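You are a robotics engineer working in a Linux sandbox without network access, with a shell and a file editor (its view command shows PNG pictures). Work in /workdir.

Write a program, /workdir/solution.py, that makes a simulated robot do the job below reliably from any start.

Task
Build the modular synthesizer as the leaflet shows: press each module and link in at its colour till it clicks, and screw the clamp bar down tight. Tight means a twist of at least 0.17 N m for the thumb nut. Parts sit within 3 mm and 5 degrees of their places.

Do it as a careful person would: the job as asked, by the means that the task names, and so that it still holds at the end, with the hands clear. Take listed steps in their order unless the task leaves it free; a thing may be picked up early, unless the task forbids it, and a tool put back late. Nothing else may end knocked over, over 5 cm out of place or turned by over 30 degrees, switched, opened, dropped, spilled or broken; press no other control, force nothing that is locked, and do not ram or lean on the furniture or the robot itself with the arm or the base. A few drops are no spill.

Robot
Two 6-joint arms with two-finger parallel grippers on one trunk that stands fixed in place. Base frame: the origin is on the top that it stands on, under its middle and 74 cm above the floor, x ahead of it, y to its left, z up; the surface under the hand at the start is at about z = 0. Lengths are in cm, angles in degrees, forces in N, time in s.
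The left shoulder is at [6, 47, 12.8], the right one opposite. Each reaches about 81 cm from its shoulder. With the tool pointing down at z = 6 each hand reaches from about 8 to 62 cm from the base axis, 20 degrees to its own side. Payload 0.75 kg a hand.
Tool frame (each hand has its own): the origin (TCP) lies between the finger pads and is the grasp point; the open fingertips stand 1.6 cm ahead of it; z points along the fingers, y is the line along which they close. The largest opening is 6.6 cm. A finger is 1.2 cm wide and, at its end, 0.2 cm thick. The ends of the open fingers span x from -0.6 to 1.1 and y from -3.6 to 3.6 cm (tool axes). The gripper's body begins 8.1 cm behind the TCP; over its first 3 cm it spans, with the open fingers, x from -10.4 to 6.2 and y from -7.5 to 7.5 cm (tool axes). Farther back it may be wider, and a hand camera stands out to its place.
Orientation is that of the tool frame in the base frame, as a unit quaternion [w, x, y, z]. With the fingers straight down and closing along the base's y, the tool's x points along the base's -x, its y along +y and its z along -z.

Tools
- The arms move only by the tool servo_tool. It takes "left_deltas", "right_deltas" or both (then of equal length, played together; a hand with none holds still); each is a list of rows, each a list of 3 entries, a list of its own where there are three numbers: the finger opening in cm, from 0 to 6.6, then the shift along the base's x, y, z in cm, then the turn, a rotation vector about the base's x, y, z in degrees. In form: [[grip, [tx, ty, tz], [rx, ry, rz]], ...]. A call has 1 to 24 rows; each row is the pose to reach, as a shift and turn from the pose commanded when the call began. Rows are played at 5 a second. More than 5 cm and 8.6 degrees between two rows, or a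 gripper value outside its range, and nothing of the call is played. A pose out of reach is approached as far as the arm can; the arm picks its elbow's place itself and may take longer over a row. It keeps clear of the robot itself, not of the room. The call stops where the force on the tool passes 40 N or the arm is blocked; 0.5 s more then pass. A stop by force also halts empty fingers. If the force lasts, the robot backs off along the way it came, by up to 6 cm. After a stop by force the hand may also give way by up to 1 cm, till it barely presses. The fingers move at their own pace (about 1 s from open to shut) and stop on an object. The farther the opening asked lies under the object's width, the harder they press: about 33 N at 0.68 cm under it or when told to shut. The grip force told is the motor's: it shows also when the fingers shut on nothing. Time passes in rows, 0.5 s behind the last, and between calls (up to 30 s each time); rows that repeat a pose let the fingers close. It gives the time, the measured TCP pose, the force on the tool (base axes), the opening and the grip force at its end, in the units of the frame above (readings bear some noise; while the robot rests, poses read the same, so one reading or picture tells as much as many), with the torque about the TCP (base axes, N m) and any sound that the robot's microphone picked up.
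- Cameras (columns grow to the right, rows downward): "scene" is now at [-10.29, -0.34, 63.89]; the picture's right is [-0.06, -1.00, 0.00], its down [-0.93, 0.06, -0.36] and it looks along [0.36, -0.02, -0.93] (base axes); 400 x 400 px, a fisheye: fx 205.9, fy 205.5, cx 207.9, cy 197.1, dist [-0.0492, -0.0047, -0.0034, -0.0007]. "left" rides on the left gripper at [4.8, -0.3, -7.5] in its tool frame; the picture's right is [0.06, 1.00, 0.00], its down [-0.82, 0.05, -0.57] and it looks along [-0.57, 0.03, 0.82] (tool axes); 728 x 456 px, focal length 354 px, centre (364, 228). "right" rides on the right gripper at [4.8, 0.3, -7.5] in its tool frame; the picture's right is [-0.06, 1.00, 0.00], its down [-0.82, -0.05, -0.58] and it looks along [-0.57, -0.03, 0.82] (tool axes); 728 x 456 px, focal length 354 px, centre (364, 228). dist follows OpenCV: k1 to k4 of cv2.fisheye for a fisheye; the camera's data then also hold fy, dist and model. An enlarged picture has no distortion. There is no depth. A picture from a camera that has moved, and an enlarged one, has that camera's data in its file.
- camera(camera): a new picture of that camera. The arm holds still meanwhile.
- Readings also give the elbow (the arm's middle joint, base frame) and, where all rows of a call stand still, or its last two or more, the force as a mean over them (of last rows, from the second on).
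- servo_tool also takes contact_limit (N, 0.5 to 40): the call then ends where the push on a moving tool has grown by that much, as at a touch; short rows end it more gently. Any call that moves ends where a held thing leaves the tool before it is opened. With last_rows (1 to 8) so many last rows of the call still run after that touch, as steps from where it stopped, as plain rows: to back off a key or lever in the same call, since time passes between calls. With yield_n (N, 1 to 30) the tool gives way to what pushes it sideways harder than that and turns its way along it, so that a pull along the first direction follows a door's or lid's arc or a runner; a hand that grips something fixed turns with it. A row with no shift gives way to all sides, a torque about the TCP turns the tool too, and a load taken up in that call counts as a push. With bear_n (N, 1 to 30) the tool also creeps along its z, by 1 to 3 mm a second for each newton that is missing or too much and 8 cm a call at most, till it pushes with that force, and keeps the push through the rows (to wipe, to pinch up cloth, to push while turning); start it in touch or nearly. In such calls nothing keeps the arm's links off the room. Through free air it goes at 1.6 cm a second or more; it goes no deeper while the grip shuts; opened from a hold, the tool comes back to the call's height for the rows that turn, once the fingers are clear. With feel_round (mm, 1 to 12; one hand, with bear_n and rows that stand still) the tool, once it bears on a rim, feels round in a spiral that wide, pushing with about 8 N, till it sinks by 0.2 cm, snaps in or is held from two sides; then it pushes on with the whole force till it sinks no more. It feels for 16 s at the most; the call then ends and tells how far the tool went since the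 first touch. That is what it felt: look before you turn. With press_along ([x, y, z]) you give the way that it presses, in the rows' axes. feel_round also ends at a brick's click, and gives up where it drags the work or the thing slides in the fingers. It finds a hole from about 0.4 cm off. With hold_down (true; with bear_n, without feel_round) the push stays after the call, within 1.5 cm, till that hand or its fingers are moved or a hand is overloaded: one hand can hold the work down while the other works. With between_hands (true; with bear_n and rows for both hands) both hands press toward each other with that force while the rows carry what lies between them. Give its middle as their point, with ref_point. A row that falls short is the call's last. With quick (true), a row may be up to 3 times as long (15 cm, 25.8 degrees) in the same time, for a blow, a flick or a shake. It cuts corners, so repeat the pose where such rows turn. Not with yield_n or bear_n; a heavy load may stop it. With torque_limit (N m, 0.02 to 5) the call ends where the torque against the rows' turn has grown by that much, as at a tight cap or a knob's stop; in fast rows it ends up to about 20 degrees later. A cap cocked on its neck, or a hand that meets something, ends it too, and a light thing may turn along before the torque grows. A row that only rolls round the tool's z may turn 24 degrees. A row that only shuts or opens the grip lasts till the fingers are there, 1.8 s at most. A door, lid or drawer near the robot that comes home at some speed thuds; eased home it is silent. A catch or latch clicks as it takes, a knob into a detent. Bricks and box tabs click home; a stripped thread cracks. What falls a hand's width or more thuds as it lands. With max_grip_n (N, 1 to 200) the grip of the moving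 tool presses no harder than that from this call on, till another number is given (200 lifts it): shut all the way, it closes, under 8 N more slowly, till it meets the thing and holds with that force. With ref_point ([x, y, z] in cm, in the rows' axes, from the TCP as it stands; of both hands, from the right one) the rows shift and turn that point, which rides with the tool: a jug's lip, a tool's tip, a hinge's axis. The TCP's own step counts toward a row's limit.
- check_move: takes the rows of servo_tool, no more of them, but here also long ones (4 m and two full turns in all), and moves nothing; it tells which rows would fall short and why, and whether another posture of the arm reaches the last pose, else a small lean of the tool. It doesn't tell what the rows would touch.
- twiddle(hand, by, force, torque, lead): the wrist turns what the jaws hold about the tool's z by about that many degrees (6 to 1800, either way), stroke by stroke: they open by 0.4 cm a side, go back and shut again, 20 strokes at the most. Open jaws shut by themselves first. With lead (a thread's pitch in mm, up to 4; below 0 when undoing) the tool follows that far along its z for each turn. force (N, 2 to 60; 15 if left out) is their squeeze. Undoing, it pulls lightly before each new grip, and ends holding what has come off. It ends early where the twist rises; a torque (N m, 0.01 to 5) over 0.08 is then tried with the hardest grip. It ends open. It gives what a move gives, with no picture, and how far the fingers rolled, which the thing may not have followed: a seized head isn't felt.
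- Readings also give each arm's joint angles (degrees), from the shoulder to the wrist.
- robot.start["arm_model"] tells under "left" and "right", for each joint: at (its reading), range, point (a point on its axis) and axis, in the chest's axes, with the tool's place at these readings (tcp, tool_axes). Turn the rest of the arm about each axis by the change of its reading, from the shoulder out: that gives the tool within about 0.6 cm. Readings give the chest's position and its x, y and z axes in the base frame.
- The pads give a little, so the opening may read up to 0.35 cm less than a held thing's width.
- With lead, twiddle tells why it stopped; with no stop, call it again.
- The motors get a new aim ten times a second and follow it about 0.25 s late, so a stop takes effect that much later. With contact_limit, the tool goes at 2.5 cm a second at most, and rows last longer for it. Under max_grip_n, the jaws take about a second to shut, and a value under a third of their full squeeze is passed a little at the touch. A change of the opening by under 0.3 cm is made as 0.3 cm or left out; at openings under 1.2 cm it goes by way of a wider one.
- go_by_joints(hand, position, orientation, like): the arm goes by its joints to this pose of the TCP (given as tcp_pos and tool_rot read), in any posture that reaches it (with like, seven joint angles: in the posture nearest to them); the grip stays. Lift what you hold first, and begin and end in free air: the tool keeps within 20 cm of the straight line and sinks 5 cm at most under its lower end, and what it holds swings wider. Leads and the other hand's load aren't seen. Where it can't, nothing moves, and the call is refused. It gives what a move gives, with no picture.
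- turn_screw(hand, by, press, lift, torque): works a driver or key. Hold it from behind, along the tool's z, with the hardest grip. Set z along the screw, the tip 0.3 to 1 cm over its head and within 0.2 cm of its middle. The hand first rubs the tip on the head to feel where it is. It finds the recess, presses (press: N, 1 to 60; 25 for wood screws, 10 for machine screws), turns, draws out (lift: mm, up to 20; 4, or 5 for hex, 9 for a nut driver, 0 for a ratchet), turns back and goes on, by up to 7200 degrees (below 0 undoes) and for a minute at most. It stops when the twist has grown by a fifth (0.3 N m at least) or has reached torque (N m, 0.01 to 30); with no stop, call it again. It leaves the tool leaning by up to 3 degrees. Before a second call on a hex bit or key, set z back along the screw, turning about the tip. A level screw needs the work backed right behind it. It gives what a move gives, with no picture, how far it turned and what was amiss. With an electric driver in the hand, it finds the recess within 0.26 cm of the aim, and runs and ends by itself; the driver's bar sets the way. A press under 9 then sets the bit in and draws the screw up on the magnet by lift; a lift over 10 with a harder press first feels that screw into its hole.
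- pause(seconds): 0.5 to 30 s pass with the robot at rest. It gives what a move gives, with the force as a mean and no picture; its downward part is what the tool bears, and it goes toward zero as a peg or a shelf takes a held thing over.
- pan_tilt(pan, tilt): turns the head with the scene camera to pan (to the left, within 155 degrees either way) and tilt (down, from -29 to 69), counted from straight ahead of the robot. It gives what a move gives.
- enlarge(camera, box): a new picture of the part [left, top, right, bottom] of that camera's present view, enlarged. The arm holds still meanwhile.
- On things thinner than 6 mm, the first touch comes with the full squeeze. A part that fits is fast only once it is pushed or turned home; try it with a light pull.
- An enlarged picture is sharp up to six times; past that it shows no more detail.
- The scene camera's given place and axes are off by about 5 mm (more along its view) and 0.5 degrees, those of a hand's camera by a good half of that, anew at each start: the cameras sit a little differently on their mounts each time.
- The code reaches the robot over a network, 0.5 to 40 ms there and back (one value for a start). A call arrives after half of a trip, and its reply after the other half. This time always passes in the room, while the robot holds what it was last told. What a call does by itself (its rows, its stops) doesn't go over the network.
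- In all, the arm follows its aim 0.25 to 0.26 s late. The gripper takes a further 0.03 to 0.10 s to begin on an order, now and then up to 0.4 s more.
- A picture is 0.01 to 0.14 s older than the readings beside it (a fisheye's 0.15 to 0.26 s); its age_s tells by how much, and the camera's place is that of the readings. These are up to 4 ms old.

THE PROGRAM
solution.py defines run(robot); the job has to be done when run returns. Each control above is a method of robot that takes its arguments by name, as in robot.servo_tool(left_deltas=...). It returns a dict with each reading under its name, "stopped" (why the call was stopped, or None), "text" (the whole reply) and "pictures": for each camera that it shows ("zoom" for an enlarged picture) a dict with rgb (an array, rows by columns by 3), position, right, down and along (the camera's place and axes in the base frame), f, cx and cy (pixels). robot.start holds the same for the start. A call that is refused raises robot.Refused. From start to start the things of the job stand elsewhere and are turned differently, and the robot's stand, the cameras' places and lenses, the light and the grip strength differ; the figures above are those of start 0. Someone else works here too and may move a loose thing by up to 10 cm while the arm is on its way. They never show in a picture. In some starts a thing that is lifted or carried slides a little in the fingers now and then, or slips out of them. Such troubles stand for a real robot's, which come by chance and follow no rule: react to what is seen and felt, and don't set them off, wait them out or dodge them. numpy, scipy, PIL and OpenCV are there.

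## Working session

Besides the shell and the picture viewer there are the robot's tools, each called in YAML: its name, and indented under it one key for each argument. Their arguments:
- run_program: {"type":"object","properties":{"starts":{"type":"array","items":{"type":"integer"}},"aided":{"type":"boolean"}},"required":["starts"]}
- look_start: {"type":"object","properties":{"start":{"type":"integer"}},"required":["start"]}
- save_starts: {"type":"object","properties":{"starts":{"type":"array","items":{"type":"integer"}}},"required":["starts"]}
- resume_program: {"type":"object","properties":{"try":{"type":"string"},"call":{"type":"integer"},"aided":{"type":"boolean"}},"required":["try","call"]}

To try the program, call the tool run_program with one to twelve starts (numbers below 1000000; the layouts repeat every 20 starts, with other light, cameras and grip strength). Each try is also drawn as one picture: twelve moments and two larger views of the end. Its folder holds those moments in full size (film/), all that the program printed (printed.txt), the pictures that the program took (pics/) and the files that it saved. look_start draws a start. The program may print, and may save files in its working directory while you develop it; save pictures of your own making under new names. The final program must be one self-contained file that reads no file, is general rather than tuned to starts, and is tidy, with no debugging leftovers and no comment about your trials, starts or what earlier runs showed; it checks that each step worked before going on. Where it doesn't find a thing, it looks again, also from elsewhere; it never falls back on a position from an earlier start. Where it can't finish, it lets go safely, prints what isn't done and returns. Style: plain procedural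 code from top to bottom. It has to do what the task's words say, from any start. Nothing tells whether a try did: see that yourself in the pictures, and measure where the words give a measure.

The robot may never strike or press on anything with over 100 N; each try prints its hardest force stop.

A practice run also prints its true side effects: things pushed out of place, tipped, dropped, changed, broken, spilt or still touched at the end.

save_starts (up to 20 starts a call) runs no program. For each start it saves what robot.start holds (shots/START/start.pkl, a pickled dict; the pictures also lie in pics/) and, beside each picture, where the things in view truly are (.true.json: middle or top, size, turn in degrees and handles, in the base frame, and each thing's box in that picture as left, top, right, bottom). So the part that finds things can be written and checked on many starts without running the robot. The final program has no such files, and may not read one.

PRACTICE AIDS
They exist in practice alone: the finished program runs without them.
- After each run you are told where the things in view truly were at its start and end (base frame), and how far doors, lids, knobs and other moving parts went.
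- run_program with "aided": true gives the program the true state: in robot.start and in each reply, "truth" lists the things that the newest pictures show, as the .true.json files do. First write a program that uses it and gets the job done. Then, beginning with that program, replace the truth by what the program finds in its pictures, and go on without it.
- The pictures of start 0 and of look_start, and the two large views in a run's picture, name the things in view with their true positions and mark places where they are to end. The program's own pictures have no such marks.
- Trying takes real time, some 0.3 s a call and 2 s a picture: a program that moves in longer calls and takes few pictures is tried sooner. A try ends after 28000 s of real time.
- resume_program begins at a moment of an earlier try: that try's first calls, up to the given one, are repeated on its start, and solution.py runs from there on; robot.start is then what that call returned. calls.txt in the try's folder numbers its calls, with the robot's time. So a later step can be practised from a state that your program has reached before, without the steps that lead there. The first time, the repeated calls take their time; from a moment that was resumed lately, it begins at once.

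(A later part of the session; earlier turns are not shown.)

```bash
cd /workdir && ls && wc -l dev/*.py && cat build.sh && cat dev/a_geom.py dev/a2_parts.py
```

```text
__pycache__
build.sh
dev
old
pics
runs
shots
solution.py
start0
tools
view
  132 dev/a2_parts.py
  160 dev/a_geom.py
  210 dev/b_see.py
   55 dev/c_kin.py
  196 dev/d_find.py
  186 dev/e_move.py
  197 dev/f_look.py
  145 dev/g_plan.py
  120 dev/h2_fasten.py
  130 dev/h_handle.py
  137 dev/i_job.py
  131 dev/z_debug.py
 1799 total
#!/bin/bash
cd /workdir
F="dev/a_geom.py dev/a2_parts.py $(ls dev/[b-h]_*.py) dev/h2_fasten.py dev/i_job.py"
if [ "$1" = final ]; then cat $F > solution.py; else cat $F $1 dev/z_debug.py > solution.py; fi
python3 -m py_compile solution.py && wc -l solution.py
import itertools
from types import SimpleNamespace

import cv2
import numpy as np
from scipy.linalg import block_diag
from scipy.spatial import ConvexHull
from scipy.spatial.transform import Rotation

# ---------------------------------------------------------------- poses (4 x 4, cm and degrees)

UP = np.array([0.0, 0.0, 1.0])


def turn(x=0.0, y=0.0, z=0.0):
    """Pose that turns by this rotation vector."""
    pose = np.eye(4)
    pose[:3, :3] = cv2.Rodrigues(np.radians([x, y, z]))[0]
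    return pose


def shift(x=0.0, y=0.0, z=0.0):
    pose = np.eye(4)
    pose[:3, 3] = x, y, z
    return pose


def inverse(pose):
    back = np.eye(4)
    back[:3, :3] = pose[:3, :3].T
    back[:3, 3] = -pose[:3, :3].T @ pose[:3, 3]
    return back


def apply(pose, points):
    return np.asarray(points, float) @ pose[:3, :3].T + pose[:3, 3]


def gap(start, goal):
    """Shift and rotation vector, in base axes, that lead from one pose to another."""
    spin = Rotation.from_matrix(goal[:3, :3] @ start[:3, :3].T).as_rotvec(degrees=True)
    return np.concatenate([goal[:3, 3] - start[:3, 3], spin])


def moved(pose, step):
    """The pose after a step as gap() gives it."""
    new = turn(*step[3:]) @ pose
    new[:3, 3] = pose[:3, 3] + step[:3]
    return new


def spreads(across, up, tilt, yaw):
    """Covariance of a pose from its spreads: sideways and upward, in tilt and in yaw."""
    return np.diag(np.square([across, across, up, tilt, tilt, yaw], dtype=float))


def size(vector):
    return float(np.linalg.norm(vector))


def unit(vectors):
    return vectors / np.maximum(np.linalg.norm(vectors, axis=-1, keepdims=True), 1e-9)


def heading(vector):
    return float(np.degrees(np.arctan2(vector[1], vector[0])))


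def angle(a, b):
    return float(np.degrees(np.arccos(np.clip(unit(a) @ unit(b), -1, 1))))


# ---------------------------------------------------------------- shapes made of convex solids

def block(x, y, z, bevel=0.0):
    """Corners of a box given by its three ranges."""
    corners = np.array(list(itertools.product(x, y, z)), float)
    if not bevel:
        return corners
    inward = np.sign(corners.mean(0) - corners) * bevel
    return np.concatenate([corners + inward * keep for keep in 1 - np.eye(3)])


def lathe(x, y, *rings, sides=20):
    """Corners of an upright round solid given by (radius, height) rings."""
    around = np.arange(sides) * 2 * np.pi / sides
    return np.concatenate([np.stack([x + r * np.cos(around), y + r * np.sin(around), np.full(sides, z)], 1)
                           for r, z in rings])


def both(half, middle=0.0):
    return middle - half, middle + half


def shape(solids):
    """Faces and edges of a list of (colour, corners)."""
    faces, ends, normals, owner, first = [], [], [], [], 0
    for index, (_, corners) in enumerate(solids):
        hull = ConvexHull(corners)
        faces.append(np.unique(hull.equations.round(6), axis=0))
        for a, k in itertools.product(range(len(hull.simplices)), range(3)):
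            b = hull.neighbors[a, k]
            if a < b and hull.equations[a, :3] @ hull.equations[b, :3] < 0.99999:
                ends.append(first + np.delete(hull.simplices[a], k))
                normals.append(hull.equations[[a, b], :3])
                owner.append(index)
        first += len(corners)
    corners = np.concatenate([c for _, c in solids])
    middles = np.array([c.mean(0) for _, c in solids])
    radii = np.array([np.linalg.norm(c - c.mean(0), axis=1).max() for _, c in solids])
    return SimpleNamespace(colours=[colour for colour, _ in solids], faces=faces, corners=corners, middles=middles,
                           radii=radii, ends=np.array(ends), normals=np.array(normals), owner=np.array(owner),
                           planes=np.concatenate(faces), firsts=np.cumsum([0] + [len(f) for f in faces[:-1]]),
                           low=corners.min(0), high=corners.max(0))


def cloud(solids, spacing):
    """Points all over the surface of a list of (colour, corners), the outermost corners among them."""
    points = []
    for _, corners in solids:
        for triangle in corners[ConvexHull(corners).simplices]:
            count = int(1.5 * np.linalg.norm(triangle - triangle[[1, 2, 0]], axis=1).max() / spacing) + 1
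            shares = [(i, j, count - i - j) for i in range(count + 1) for j in range(count + 1 - i)]
            points.append(np.array(shares) / count @ triangle)
    points = np.concatenate(points)
    points = points[np.argsort(-np.linalg.norm(points - points.mean(0), axis=1), kind="stable")]
    return points[np.unique(np.floor(points / spacing), axis=0, return_index=True)[1]]


def clearance(things, points, far=3.0):
    """Each point's distance from the nearest solid, negative inside one; distances end at far."""
    room = np.full(len(points), far)
    for thing in things:
        form, local = thing.shape, (points - thing.pose[:3, 3]) @ thing.pose[:3, :3]
        near = np.flatnonzero(((local > form.low - far) & (local < form.high + far)).all(1))
        if len(near):
            over = form.planes[:, :3] @ local[near].T + form.planes[:, 3:]
            room[near] = np.minimum(room[near], np.maximum.reduceat(over, form.firsts).min(0))
    return room


def cast(things, origin, rays):
    """For each unit ray: the distance to the nearest solid, its thing's index and its own."""
    depth = np.full(len(rays), np.inf)
    hit_thing, hit_solid = np.full(len(rays), -1), np.full(len(rays), -1)
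    for index, thing in enumerate(things):
        start, ways = apply(inverse(thing.pose), origin), rays @ thing.pose[:3, :3]
        to_middle = thing.shape.middles - start
        near = (to_middle ** 2).sum(1) - (ways @ to_middle.T) ** 2 < thing.shape.radii ** 2
        for solid in np.flatnonzero(near.any(0)):
            chosen, faces = np.flatnonzero(near[:, solid]), thing.shape.faces[solid]
            slope = ways[chosen] @ faces[:, :3].T
            reach = -(faces[:, :3] @ start + faces[:, 3]) / np.where(np.abs(slope) < 1e-9, 1e-9, slope)
            enter = np.where(slope <= -1e-9, reach, -np.inf).max(1)
            leave = np.where(slope > -1e-9, reach, np.inf).min(1)
            better = (enter < leave) & (enter > 0) & (enter < depth[chosen])
            chosen = chosen[better]
            depth[chosen], hit_thing[chosen], hit_solid[chosen] = enter[better], index, solid
    return depth, hit_thing, hit_solid

# ---------------------------------------------------------------- the kit

# The leaflet's order, which is also that of the bays, with the colours of each module's two jacks and its knobs' places.
MODULES = {"orange": (("black", "red"), (0,)), "purple": (("red", "yellow"), (-0.9, 0.9)),
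           "white": (("yellow", "blue"), (0,)), "pink": (("blue", "black"), (-0.9, 0.9))}
LINKS = ("blue", "yellow", "red")
BOARD_TOP, CASE_TOP, PANEL, BODY, JACK_TOP, JACK_ROW, PITCH = 1.1, 4.2, 0.3, 3.4, 1.1, -4.7, 3.7
STUD_X, STUD_Y, STUD_TOP, BAR_HEIGHT, PIN = 9.0, 5.7, 2.55, 0.9, 0.8


def module_solids(colour):
    """Origin: the middle of the panel's underside; the jacks lie toward -y."""
    solids = [(colour, block(both(1.8), both(6.4), (0, PANEL))),
              ("tin", np.concatenate([block(both(1.62), both(4.8), (0.4 - BODY, 0)),
                                      block(both(1.22), both(4.58), (-BODY,))])),
              ("black", block(both(0.59), both(1.49), (1.2, 2.6), 0.1))]
    jacks, knobs = MODULES[colour]
    for side, jack in zip((-1, 1), jacks):
        solids += [(jack, lathe(0.9 * side, JACK_ROW, (0.58, PANEL), (0.58, JACK_TOP))),
                   ("any", block(both(0.47), both(0.2, 1.18 * side), (PANEL, 1.2)))]
    return solids + [("black", lathe(x, 3.4, (0.54, PANEL), (0.54, JACK_TOP))) for x in knobs]


def case_solids():
    """Origin: the middle of its top; the colour labels lie toward -y."""
    solids = [("black", block(both(7.5), (-7, -4.9), (-3.9, 0))), ("black", block(both(7.5), (4.9, 7), (-3.9, 0))),
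              ("black", block(both(7.5), both(4.9), (-3.9, -3.42))), ("green", block(both(7.5), both(2.5), (-3.42, -BODY)))]
    for side in (-1, 1):
        solids += [("wood", block((7.5 * side, 10.3 * side), both(7), (-3.9, 0), 0.09)),
                   ("steel", lathe(STUD_X * side, STUD_Y, (0.29, 0), (0.29, 2.2), (0.12, STUD_TOP), sides=12)),
                   ("steel", lathe(STUD_X * side, STUD_Y, (0.56, 0), (0.56, PANEL)))]
    for bay, colour in enumerate(MODULES):
        x = (bay - 1.5) * PITCH
        solids += [(colour, block(both(1.52, x), (-6.95, -5.02), (0, 0.01))),
                   (colour, block(both(1.52, x), (-7.01, -7), (-1.3, -0.28))),
                   ("brass", block(both(0.41, x), both(1.5), (-BODY, -3.39)))]
    solids.append(("hidden", block(both(9.5), both(6.2), (-CASE_TOP, -3.9))))
    return solids + [("hidden", block(both(0.15, k * PITCH), both(4.9), (-BODY, -0.05))) for k in range(-2, 3)]


def link_solids(colour):
    """Origin: between the roots of the pins, which point down."""
    pins = [("brass", lathe(x, 0, (0.08, -PIN), (0.2, 0.2 - PIN), (0.2, 0), sides=8)) for x in both(0.95)]
    return [(colour, block(both(1.5), both(0.6), (0, 1.8), 0.15))] + pins


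def nut_solids():
    """Origin: the middle of its underside."""
    return [("brass", lathe(0, 0, (1.26, 0.5), (1.26, 1.5), (1.2, 1.55))), ("brass", lathe(0, 0, (0.74, 0), (0.74, 0.5))),
            *(("hole", lathe(0, 0, (0.32, z - 0.005), (0.32, z + 0.005), sides=12)) for z in (0, 1.55))]


def bar_solids():
    """Origin: the middle of its underside."""
    holes = [("hole", lathe(x, 0, (0.4, z - 0.005), (0.4, z + 0.005))) for x in both(STUD_X) for z in (0, BAR_HEIGHT)]
    return [("steel", block(both(10.08), both(0.7), (0, BAR_HEIGHT)))] + holes


def board_solids():
    """Origin: the middle of its underside. It bears three pairs of sockets and two rests for the bar."""
    sockets = [("white", lathe(x + side, -8.5, (0.59, BOARD_TOP), (0.59, 1.9))) for x in (-27, -20.5, -14) for side in both(0.95)]
    rests = [("white", block(both(0.4, x), both(0.95, -10), (BOARD_TOP, 1.9))) for x in (15.5, 25.5)]
    return [("green", block(both(32.76), both(12.26), (BOARD_TOP - 0.01, BOARD_TOP))),
            ("table", block(both(33), both(12.5), (0, BOARD_TOP - 0.01)))] + sockets + rests


def leaflet_solids():
    """A tent of card; origin: the middle of its footprint."""
    return [("white", np.concatenate([block(both(21), both(9.65), (0,)), block(both(21), both(0.1), (26.5,))]))]


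def stand_solids():
    """The robot's own mast and the feet of its arms, in the base frame."""
    mast = np.concatenate([lathe(0, 0, (3.6, 0), sides=8), lathe(-11, 0, (4.5, 50), sides=8)])
    solids = [lathe(0, 0, (5.4, 0), (5.4, 1), (4, 7), sides=12), mast]
    for y in both(47):
        solids += [lathe(6, y, (11, 0), (11, 1.2), sides=12), lathe(6, y, (8, 0), (7.5, 17), sides=12)]
    return [("hidden", corners) for corners in solids]


def finger_solids(sections, width, colour="hidden"):
    """Both fingers at this opening, in the tool frame, from sections given as (z, range of x, range of y)."""
    corners = np.concatenate([block(x, np.add(y, width / 2), (z,)) for z, x, y in sections])
    return [(colour, corners * [1, side, 1]) for side in (-1, 1)]


# A finger's bulk, what it may hide from its camera, and its tip as that camera sees it.
FINGER = ((1.6, (-0.3, 0.9), (0, 0.25)), (-5.0, (-2.4, 3.0), (0.2, 2.5)), (-8.1, (-3.0, 3.1), (0.3, 3.2)))
FINGER_SHADE = ((1.75, (-0.35, 1.1), (-0.1, 0.4)), (-4.6, (-2.6, 3.2), (0.1, 2.8)), (-6.6, (-3.1, 3.3), (0.1, 2.9)))
FINGER_TIP = ((1.6, (-0.15, 0.87), (0.03, 0.1)), (-1.5, (-1.78, 1.36), (0.62, 2.02)))
HAND_BODY = [("hidden", corners) for corners in (
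    block(both(3.5), both(7.5), (-11, -8.1), 0.6), block(both(3.2), both(3), (-23, -11), 0.6),
    block((-10.5, -3), both(2.3), (-14, -8.1), 0.5), block((3, 6.2), both(1.6), (-10.5, -7.2), 0.5))]

# How a part rests on a level surface, and how many of these ways, from the first on, are usual.
RESTS = {
    "case": [np.eye(4)],
    "module": [np.eye(4), turn(y=86.5), turn(y=-86.5)],
    "link": [turn(x=90), np.eye(4), turn(x=180), turn(y=90)],
    "nut": [np.eye(4), turn(x=180), turn(x=90), turn(x=44)],
    "bar": [np.eye(4), turn(x=90)],
}
USUAL = {"case": 1, "module": 3, "link": 2, "nut": 1, "bar": 1}
MIDDLES = {"case": (0, 0, -2), "module": (0, 0, -0.4), "link": (0, 0, 0.7), "nut": (0, 0, 0.9), "bar": (0, 0, 0.45)}

# Turns that leave a part looking the same.
ALIKE = {
    "case": [np.eye(4)],
    "module": [np.eye(4)],
    "link": [np.eye(4), turn(z=180)],
    "nut": [turn(z=yaw) for yaw in range(0, 360, 15)],
    "bar": [turn(z=yaw) @ flip for yaw in (0, 180) for flip in (np.eye(4), shift(z=BAR_HEIGHT) @ turn(x=180))],
}


def new_thing(name, kind, solids, pose=None):
    thing = SimpleNamespace(name=name, kind=kind, solids=solids, shape=shape(solids), pose=pose, seat=None, fitted=False,
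                            match=0.0, sighted=0, likeness=0.0)
    if kind in MIDDLES:
        thing.span = size(thing.shape.high - thing.shape.low)
        thing.skin = cloud(solids, np.clip(thing.span / 16, 0.3, 0.9))
    return thing


def middle(thing):
    return apply(thing.pose, MIDDLES[thing.kind])


def resting(thing, rest, yaw, spot):
    """The pose of a part that rests this way with its middle over a spot of a level surface."""
    pose = turn(z=yaw) @ rest @ shift(*np.negative(MIDDLES[thing.kind]))
    return shift(spot[0], spot[1], spot[2] - apply(pose, thing.shape.corners)[:, 2].min()) @ pose
```

```bash
cd /workdir && cat dev/b_see.py dev/c_kin.py
```

```text
# ---------------------------------------------------------------- pictures

# colour: hue, its tolerance, least and most saturation, least and most brightness
COLOURS = (
    ("green", 136, 18, 0.17, 0.6, 22, 150), ("table", 33, 4, 0.26, 0.5, 80, 300), ("wood", 20, 5, 0.25, 0.58, 20, 125),
    ("black", 0, 180, -1, 0.16, -50, 65), ("hole", 0, 180, -1, 2, -50, 65), ("steel", 0, 180, -1, 0.14, 70, 300),
    ("tin", 0, 180, -1, 0.15, 30, 300), ("white", 0, 180, -1, 0.14, 80, 300), ("white", 50, 45, -1, 0.21, 55, 300),
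    ("orange", 23, 5, 0.6, 2, 45, 300), ("purple", 273, 14, 0.25, 2, 30, 300), ("pink", 337, 10, 0.3, 0.62, 50, 300),
    ("red", 358, 7, 0.55, 2, 50, 300), ("yellow", 45, 5, 0.6, 2, 85, 300), ("blue", 222, 12, 0.4, 2, 40, 300),
    ("brass", 39, 7, 0.56, 2, 40, 300),
)
LAYERS = {name: index for index, name in enumerate([*dict.fromkeys(row[0] for row in COLOURS), "any", "hidden"])}
BOARD_TINT = np.array([0.73, 1.0, 0.81])


def within(values, low, high, soft):
    return np.clip((np.minimum(values - low, high - values) + soft) / soft, 0, 1)


def develop(picture, body, mount, tint):
    """A view: the picture with its camera and, for each pixel, how like each colour it is."""
    rgb = cv2.GaussianBlur(picture["rgb"].astype(np.float32), (0, 0), 0.7)
    hue, full, bright = cv2.split(cv2.cvtColor(rgb / tint.astype(np.float32), cv2.COLOR_RGB2HSV))
    full = full * bright / (bright + 8)
    layers = np.zeros((len(LAYERS),) + hue.shape, np.float32)
    for name, tone, spread, *limits in COLOURS:
        like = (within((hue - tone + 180) % 360 - 180, -spread, spread, 7)
                * within(full, *limits[:2], 0.08) * within(bright, *limits[2:], 25))
        layers[LAYERS[name]] = np.maximum(layers[LAYERS[name]], like)
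    return SimpleNamespace(rgb=rgb, layers=layers, f=picture["f"], body=body, mount=mount, riders=[],
                           centre=np.array([picture["cx"], picture["cy"]]) - 0.5)


def colour_cast(rgb, known):
    """A camera's colour cast, told by the green board as far as it shows."""
    rgb = cv2.blur(rgb.astype(np.float32), (5, 5))
    hue, full, bright = cv2.split(cv2.cvtColor(rgb, cv2.COLOR_RGB2HSV))
    green = rgb[(np.abs(hue - 140) < 30) & (full > 0.14) & (full < 0.42) & (bright > 45)]
    if len(green) < 15000:
        return known
    tint = np.median(green / green[:, 1:2], axis=0) / BOARD_TINT
    return tint if (known == 1).all() else 0.8 * known + 0.2 * tint


def camera_of(view):
    return view.body.pose @ view.mount


def to_pixels(view, points):
    seen = apply(inverse(camera_of(view)), points)
    return seen[..., :2] / np.maximum(seen[..., 2:], 0.1) * view.f + view.centre


def to_rays(view, pixels):
    flat = (np.atleast_2d(pixels) - view.centre) / view.f
    return unit(np.column_stack([flat, np.ones(len(flat))])) @ camera_of(view)[:3, :3].T


def rim(view, thing, spacing):
    """Evenly spaced points on the outlines of a thing's solids, hidden ones included."""
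    form, camera = thing.shape, camera_of(view)
    eye = apply(inverse(thing.pose), camera[:3, 3])
    ends = form.corners[form.ends]
    facing = np.einsum("eij,ej->ei", form.normals, eye - ends[:, 0]) > 0
    edges = np.flatnonzero(facing[:, 0] != facing[:, 1])
    start, way = ends[edges, 0], ends[edges, 1] - ends[edges, 0]
    lengths = np.linalg.norm(way, axis=1) * view.f / np.linalg.norm(start + way / 2 - eye, axis=1)
    marks = np.arange(spacing / 2, lengths.sum(), spacing)
    on = np.searchsorted(lengths.cumsum(), marks)
    part = (lengths.cumsum()[on] - marks) / lengths[on]
    local, solid = start[on] + way[on] * part[:, None], form.owner[edges[on]]
    points = apply(thing.pose, local)
    pixels = to_pixels(view, points)
    along = unit(to_pixels(view, apply(thing.pose, local + 0.01 * unit(way[on]))) - pixels)
    normal = np.column_stack([along[:, 1], -along[:, 0]])
    inward = to_pixels(view, apply(thing.pose, form.middles[solid])) - pixels
    normal *= -np.sign((inward * normal).sum(1))[:, None]
    keep = ((pixels > 4) & (pixels < np.array(view.rgb.shape[1::-1]) - 5)).all(1)
    keep &= (points - camera[:3, 3]) @ camera[:3, 2] > 1.0
    return [column[keep] for column in (solid, local, points, pixels, normal)]


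def render(view, things, wanted, pixels):
    """What is due at these pixels: the index of the thing (the wanted ones first), of its solid and of its colour."""
    things = [*wanted, *(t for t in things if not any(t is w for w in wanted))]
    things += [SimpleNamespace(shape=form, pose=view.body.pose @ place) for form, place in view.riders]
    _, hit_thing, hit_solid = cast(things, camera_of(view)[:3, 3], to_rays(view, pixels))
    table = np.array([LAYERS[name] for thing in things for name in thing.shape.colours] + [LAYERS["any"]])
    first = np.cumsum([0] + [len(thing.shape.colours) for thing in things])
    return hit_thing, hit_solid, table[np.where(hit_thing < 0, -1, first[hit_thing] + hit_solid)]


def likeness(view, things, thing):
    """How well the picture shows a thing's colours where they are due, its first colour above all."""
    corners = to_pixels(view, apply(thing.pose, thing.shape.corners))
    low, high = np.clip([corners.min(0), corners.max(0)], 0, np.array(view.rgb.shape[1::-1]) - 1)
    pixels = np.dstack(np.meshgrid(*np.linspace(low, high, 45).T)).reshape(-1, 2)
    hit_thing, _, colour = render(view, things, [thing], pixels)
    x, y = np.rint(pixels).astype(int).T
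    like, shown = view.layers[colour, y, x], (hit_thing == 0) & (colour < LAYERS["any"])
    own = shown & (colour == LAYERS[thing.shape.colours[0]])
    return float(np.sqrt(like[shown].mean() * like[own].mean())) if own.any() else 0.0


def outline(view, things, wanted, spacing=5.0):
    """Points on the visible outlines of the wanted things, with the colours due on either side."""
    rims = [rim(view, thing, spacing) for thing in wanted]
    owner = np.repeat(np.arange(len(wanted)), [len(columns[0]) for columns in rims])
    solid, local, points, pixels, normal = (np.concatenate(column) for column in zip(*rims))
    sides = np.concatenate([pixels + k * normal for k in (-0.5, -2.0, 1.0, 2.5)])
    hit_thing, hit_solid, colour = render(view, things, wanted, sides)
    colour = colour.reshape(4, -1)
    keep = (hit_thing[:len(owner)] == owner) & (hit_solid[:len(owner)] == solid) & (colour[0] != colour[2])
    keep &= (colour[0] == colour[1]) & (colour[2] == colour[3]) & (colour != LAYERS["hidden"]).all(0)
    return SimpleNamespace(owner=owner[keep], local=local[keep], points=points[keep], pixels=pixels[keep],
                           normal=normal[keep], inner=colour[0][keep], outer=colour[2][keep])


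def evidence(view, edge, pixels, depth, agreeing=0.0):
    """How well the colours change as due across these places (any leading axes, then one per outline point).

    Colours that are as due but hard to tell apart count as much as agreeing says.
    """
    height, width = view.rgb.shape[:2]
    flat, like = view.layers.reshape(-1), []
    for side in (-depth, depth):
        x, y = np.moveaxis(np.rint(pixels + side * edge.normal).astype(np.int32), -1, 0)
        at = np.clip(y, 0, height - 1) * width + np.clip(x, 0, width - 1)
        like.append([flat[at + layer * height * width] for layer in (edge.inner, edge.outer)])
    change = (np.maximum(like[0][0] - like[1][0], 0) + np.maximum(like[1][1] - like[0][1], 0)) / 2
    return np.maximum(change, agreeing * like[0][0] * like[1][1])


def edge_candidates(view, edge, reach):
    """Along each outline point's normal: where the picture has edges, and how good they are."""
    steps = np.arange(-reach - 2, reach + 3)
    places = edge.pixels + steps[:, None, None] * edge.normal
    along = np.column_stack([edge.normal[:, 1], -edge.normal[:, 0]])
    profile = sum(cv2.remap(view.rgb, (places + k * along).astype(np.float32), None, cv2.INTER_LINEAR,
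                            borderMode=cv2.BORDER_REPLICATE) for k in (-1.2, 0, 1.2)) / 3
    slope = np.linalg.norm(profile[2:] - profile[:-2], axis=2)
    before, here, after = slope[:-2], slope[1:-1], slope[2:]
    offset = steps[2:-2, None] + np.clip(0.5 * (after - before) / np.maximum(2 * here - before - after, 1e-6), -0.5, 0.5)
    strength = np.clip((here - 5) / 20, 0, 1) * ((here >= before) & (here > after))
    return offset, strength * (0.04 + evidence(view, edge, places[2:-2], 2.5, 0.3))


def fit(views, things, wanted, free, reaches=(10, 5, 3), priors=None):
    """Move the free bodies, given as (body, covariance of its pose), till the outlines meet the pictures.

    Each wanted thing is told how many of its outline points were in sight and what share of them matched.
    """
    priors = priors or [body.pose for body, _ in free]
    stiff = block_diag(*(np.linalg.inv(doubt) for _, doubt in free))
    for reach in reaches:
        edges = [(view, outline(view, things, wanted)) for view in views]
        edges = [(view, edge, *edge_candidates(view, edge, reach)) for view, edge in edges if len(edge.owner)]
        for width in np.geomspace(reach * 0.8, max(reach / 4, 1.0), 4):
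            matrix = stiff.copy()
            pull = stiff @ np.concatenate([gap(body.pose, prior) for (body, _), prior in zip(free, priors)])
            counts = np.zeros((2, len(wanted)))
            for view, edge, offset, quality in edges:
                poses = np.array([thing.pose for thing in wanted])[edge.owner]
                points = np.einsum("nij,nj->ni", poses[:, :3, :3], edge.local) + poses[:, :3, 3]
                miss = offset - ((to_pixels(view, points) - edge.pixels) * edge.normal).sum(1)
                weights = quality / (1 + (miss / width) ** 2) ** 2
                best = weights.argmax(0), np.arange(len(points))
                miss, weight = miss[best], weights[best]
                camera = camera_of(view)
                seen = apply(inverse(camera), points)
                across = np.column_stack([edge.normal, -(edge.normal * seen[:, :2]).sum(1) / seen[:, 2]])
                across = across * (view.f / seen[:, 2:]) @ camera[:3, :3].T
                rows = []
                for body, _ in free:
                    sign = np.array([thing is body for thing in wanted])[edge.owner] * 1.0 - (view.body is body)
                    lever = np.cross(points - body.pose[:3, 3], across) * np.pi / 180
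                    rows.append(np.column_stack([across, lever]) * sign[:, None])
                rows = np.column_stack(rows)
                matrix += rows.T @ (rows * weight[:, None]) / width ** 2
                pull += rows.T @ (weight * miss) / width ** 2
                counts += [np.bincount(edge.owner, w, len(wanted)) for w in (None, weight > 0.1)]
            for (body, _), step in zip(free, np.linalg.solve(matrix, pull).reshape(-1, 6)):
                body.pose = moved(body.pose, step)
    for thing, (count, good) in zip(wanted, counts.T):
        thing.sighted, thing.match = int(count), good / max(count, 1)
    return np.linalg.inv(matrix)


def rate(view, edge, changes, depth=3.0, most=240):
    """The mean evidence for an outline after each of these changes of pose (base frame)."""
    pick = np.unique(np.linspace(0, len(edge.owner) - 1, most).astype(int))
    edge = SimpleNamespace(**{name: column[pick] for name, column in vars(edge).items()})
    changes = (inverse(camera_of(view)) @ changes).astype(np.float32)
    seen = np.swapaxes(changes[:, :3, :3] @ edge.points.T.astype(np.float32) + changes[:, :3, 3:], 1, 2)
    pixels = seen[..., :2] / np.maximum(seen[..., 2:], 0.1) * view.f + view.centre
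    return evidence(view, edge, pixels, depth).mean(1)


def swivel(view, things, wanted, span, step=0.6):
    """Turn the view's body about the camera to where the outlines agree best with the picture."""
    edge, camera = outline(view, things, wanted), camera_of(view)
    if len(edge.owner) < 20:
        return
    nod = np.arange(-span, span + 0.01, step)
    spins = np.array(list(itertools.product(nod, nod, np.arange(-span, span + 0.01, 3 * step))))
    changes = np.tile(np.eye(4), (len(spins), 1, 1))
    changes[:, :3, :3] = Rotation.from_rotvec(spins, degrees=True).as_matrix()
    changes = camera @ changes @ inverse(camera)
    view.body.pose = inverse(changes[rate(view, edge, changes, 4.0).argmax()]) @ view.body.pose


# ---------------------------------------------------------------- the arms' kinematics

DOWN = turn(y=180)
ELBOW, FOREARM, WRIST = (5.955, 0.0, 30.0), 30.0, 19.98
AXES = (2, 1, 1, 2, 1, 2)
LOW = np.array([-168.0, -98.0, 20.0, -168.0, 10.0, -169.0])
HIGH = np.array([168.0, 65.0, 173.0, 168.0, 121.0, 169.0])


def links(arm, joints):
    """Poses of the six joints, each turning about its z or y, and last of the tool."""
    steps = (shift(*arm.shoulder) @ turn(z=joints[0]), turn(y=joints[1]), shift(*ELBOW) @ turn(y=joints[2]),
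             shift(z=FOREARM) @ turn(z=joints[3]), turn(y=joints[4]), turn(z=joints[5]), shift(z=WRIST))
    return list(itertools.accumulate(steps, np.matmul))


def forward(arm, joints):
    return links(arm, joints)[-1]


def jacobian(arm, joints):
    """How the tool shifts and turns for a degree of each joint."""
    *frames, tool = links(arm, joints)
    return np.column_stack([np.append(np.radians(np.cross(frame[:3, axis], tool[:3, 3] - frame[:3, 3])), frame[:3, axis])
                            for frame, axis in zip(frames, AXES)])


def solve(arm, poses):
    """Joint angles for one or many tool poses, with the elbow up; out of reach the elbow's lies under its limit."""
    x, y, z = np.moveaxis(poses[..., :3, 3] - WRIST * poses[..., :3, 2] - arm.shoulder, -1, 0)
    upper, bend = size(ELBOW), np.arctan2(ELBOW[0], ELBOW[2])
    fold = np.arccos(np.clip((x * x + y * y + z * z - upper ** 2 - FOREARM ** 2) / (2 * upper * FOREARM), -1, 1))
    lift = np.arctan2(np.hypot(x, y), z) - np.arctan2(FOREARM * np.sin(fold), upper + FOREARM * np.cos(fold))
    waist, pitch = np.arctan2(y, x), lift + fold
    side = np.stack([-np.sin(waist), np.cos(waist), 0 * waist], -1)
    along = np.stack([np.cos(waist) * np.sin(pitch), np.sin(waist) * np.sin(pitch), np.cos(pitch)], -1)
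    rest = np.stack([np.cross(side, along), side, along], -2) @ poses[..., :3, :3]
    return np.degrees(np.stack([waist, lift - bend, fold + bend, np.arctan2(rest[..., 1, 2], rest[..., 0, 2]),
                                np.arccos(np.clip(rest[..., 2, 2], -1, 1)), np.arctan2(rest[..., 2, 1], -rest[..., 2, 0])], -1))


def pose_at(arm, joints):
    """Where the tool truly is at these readings; the arm's errors are six joint offsets and a shift."""
    return shift(*arm.errors[6:]) @ forward(arm, joints + arm.errors[:6])


def joints_for(arm, poses):
    return solve(arm, shift(*-arm.errors[6:]) @ poses) - arm.errors[:6]


def strain(joints, spare=0.0):
    """A cost that rises toward the joints' limits and is endless where less than spare is left."""
    left = np.minimum(joints - LOW, HIGH - joints).min(-1)
    return np.where(left < spare, np.inf, (np.maximum(25 - left, 0) / 25) ** 2)
```

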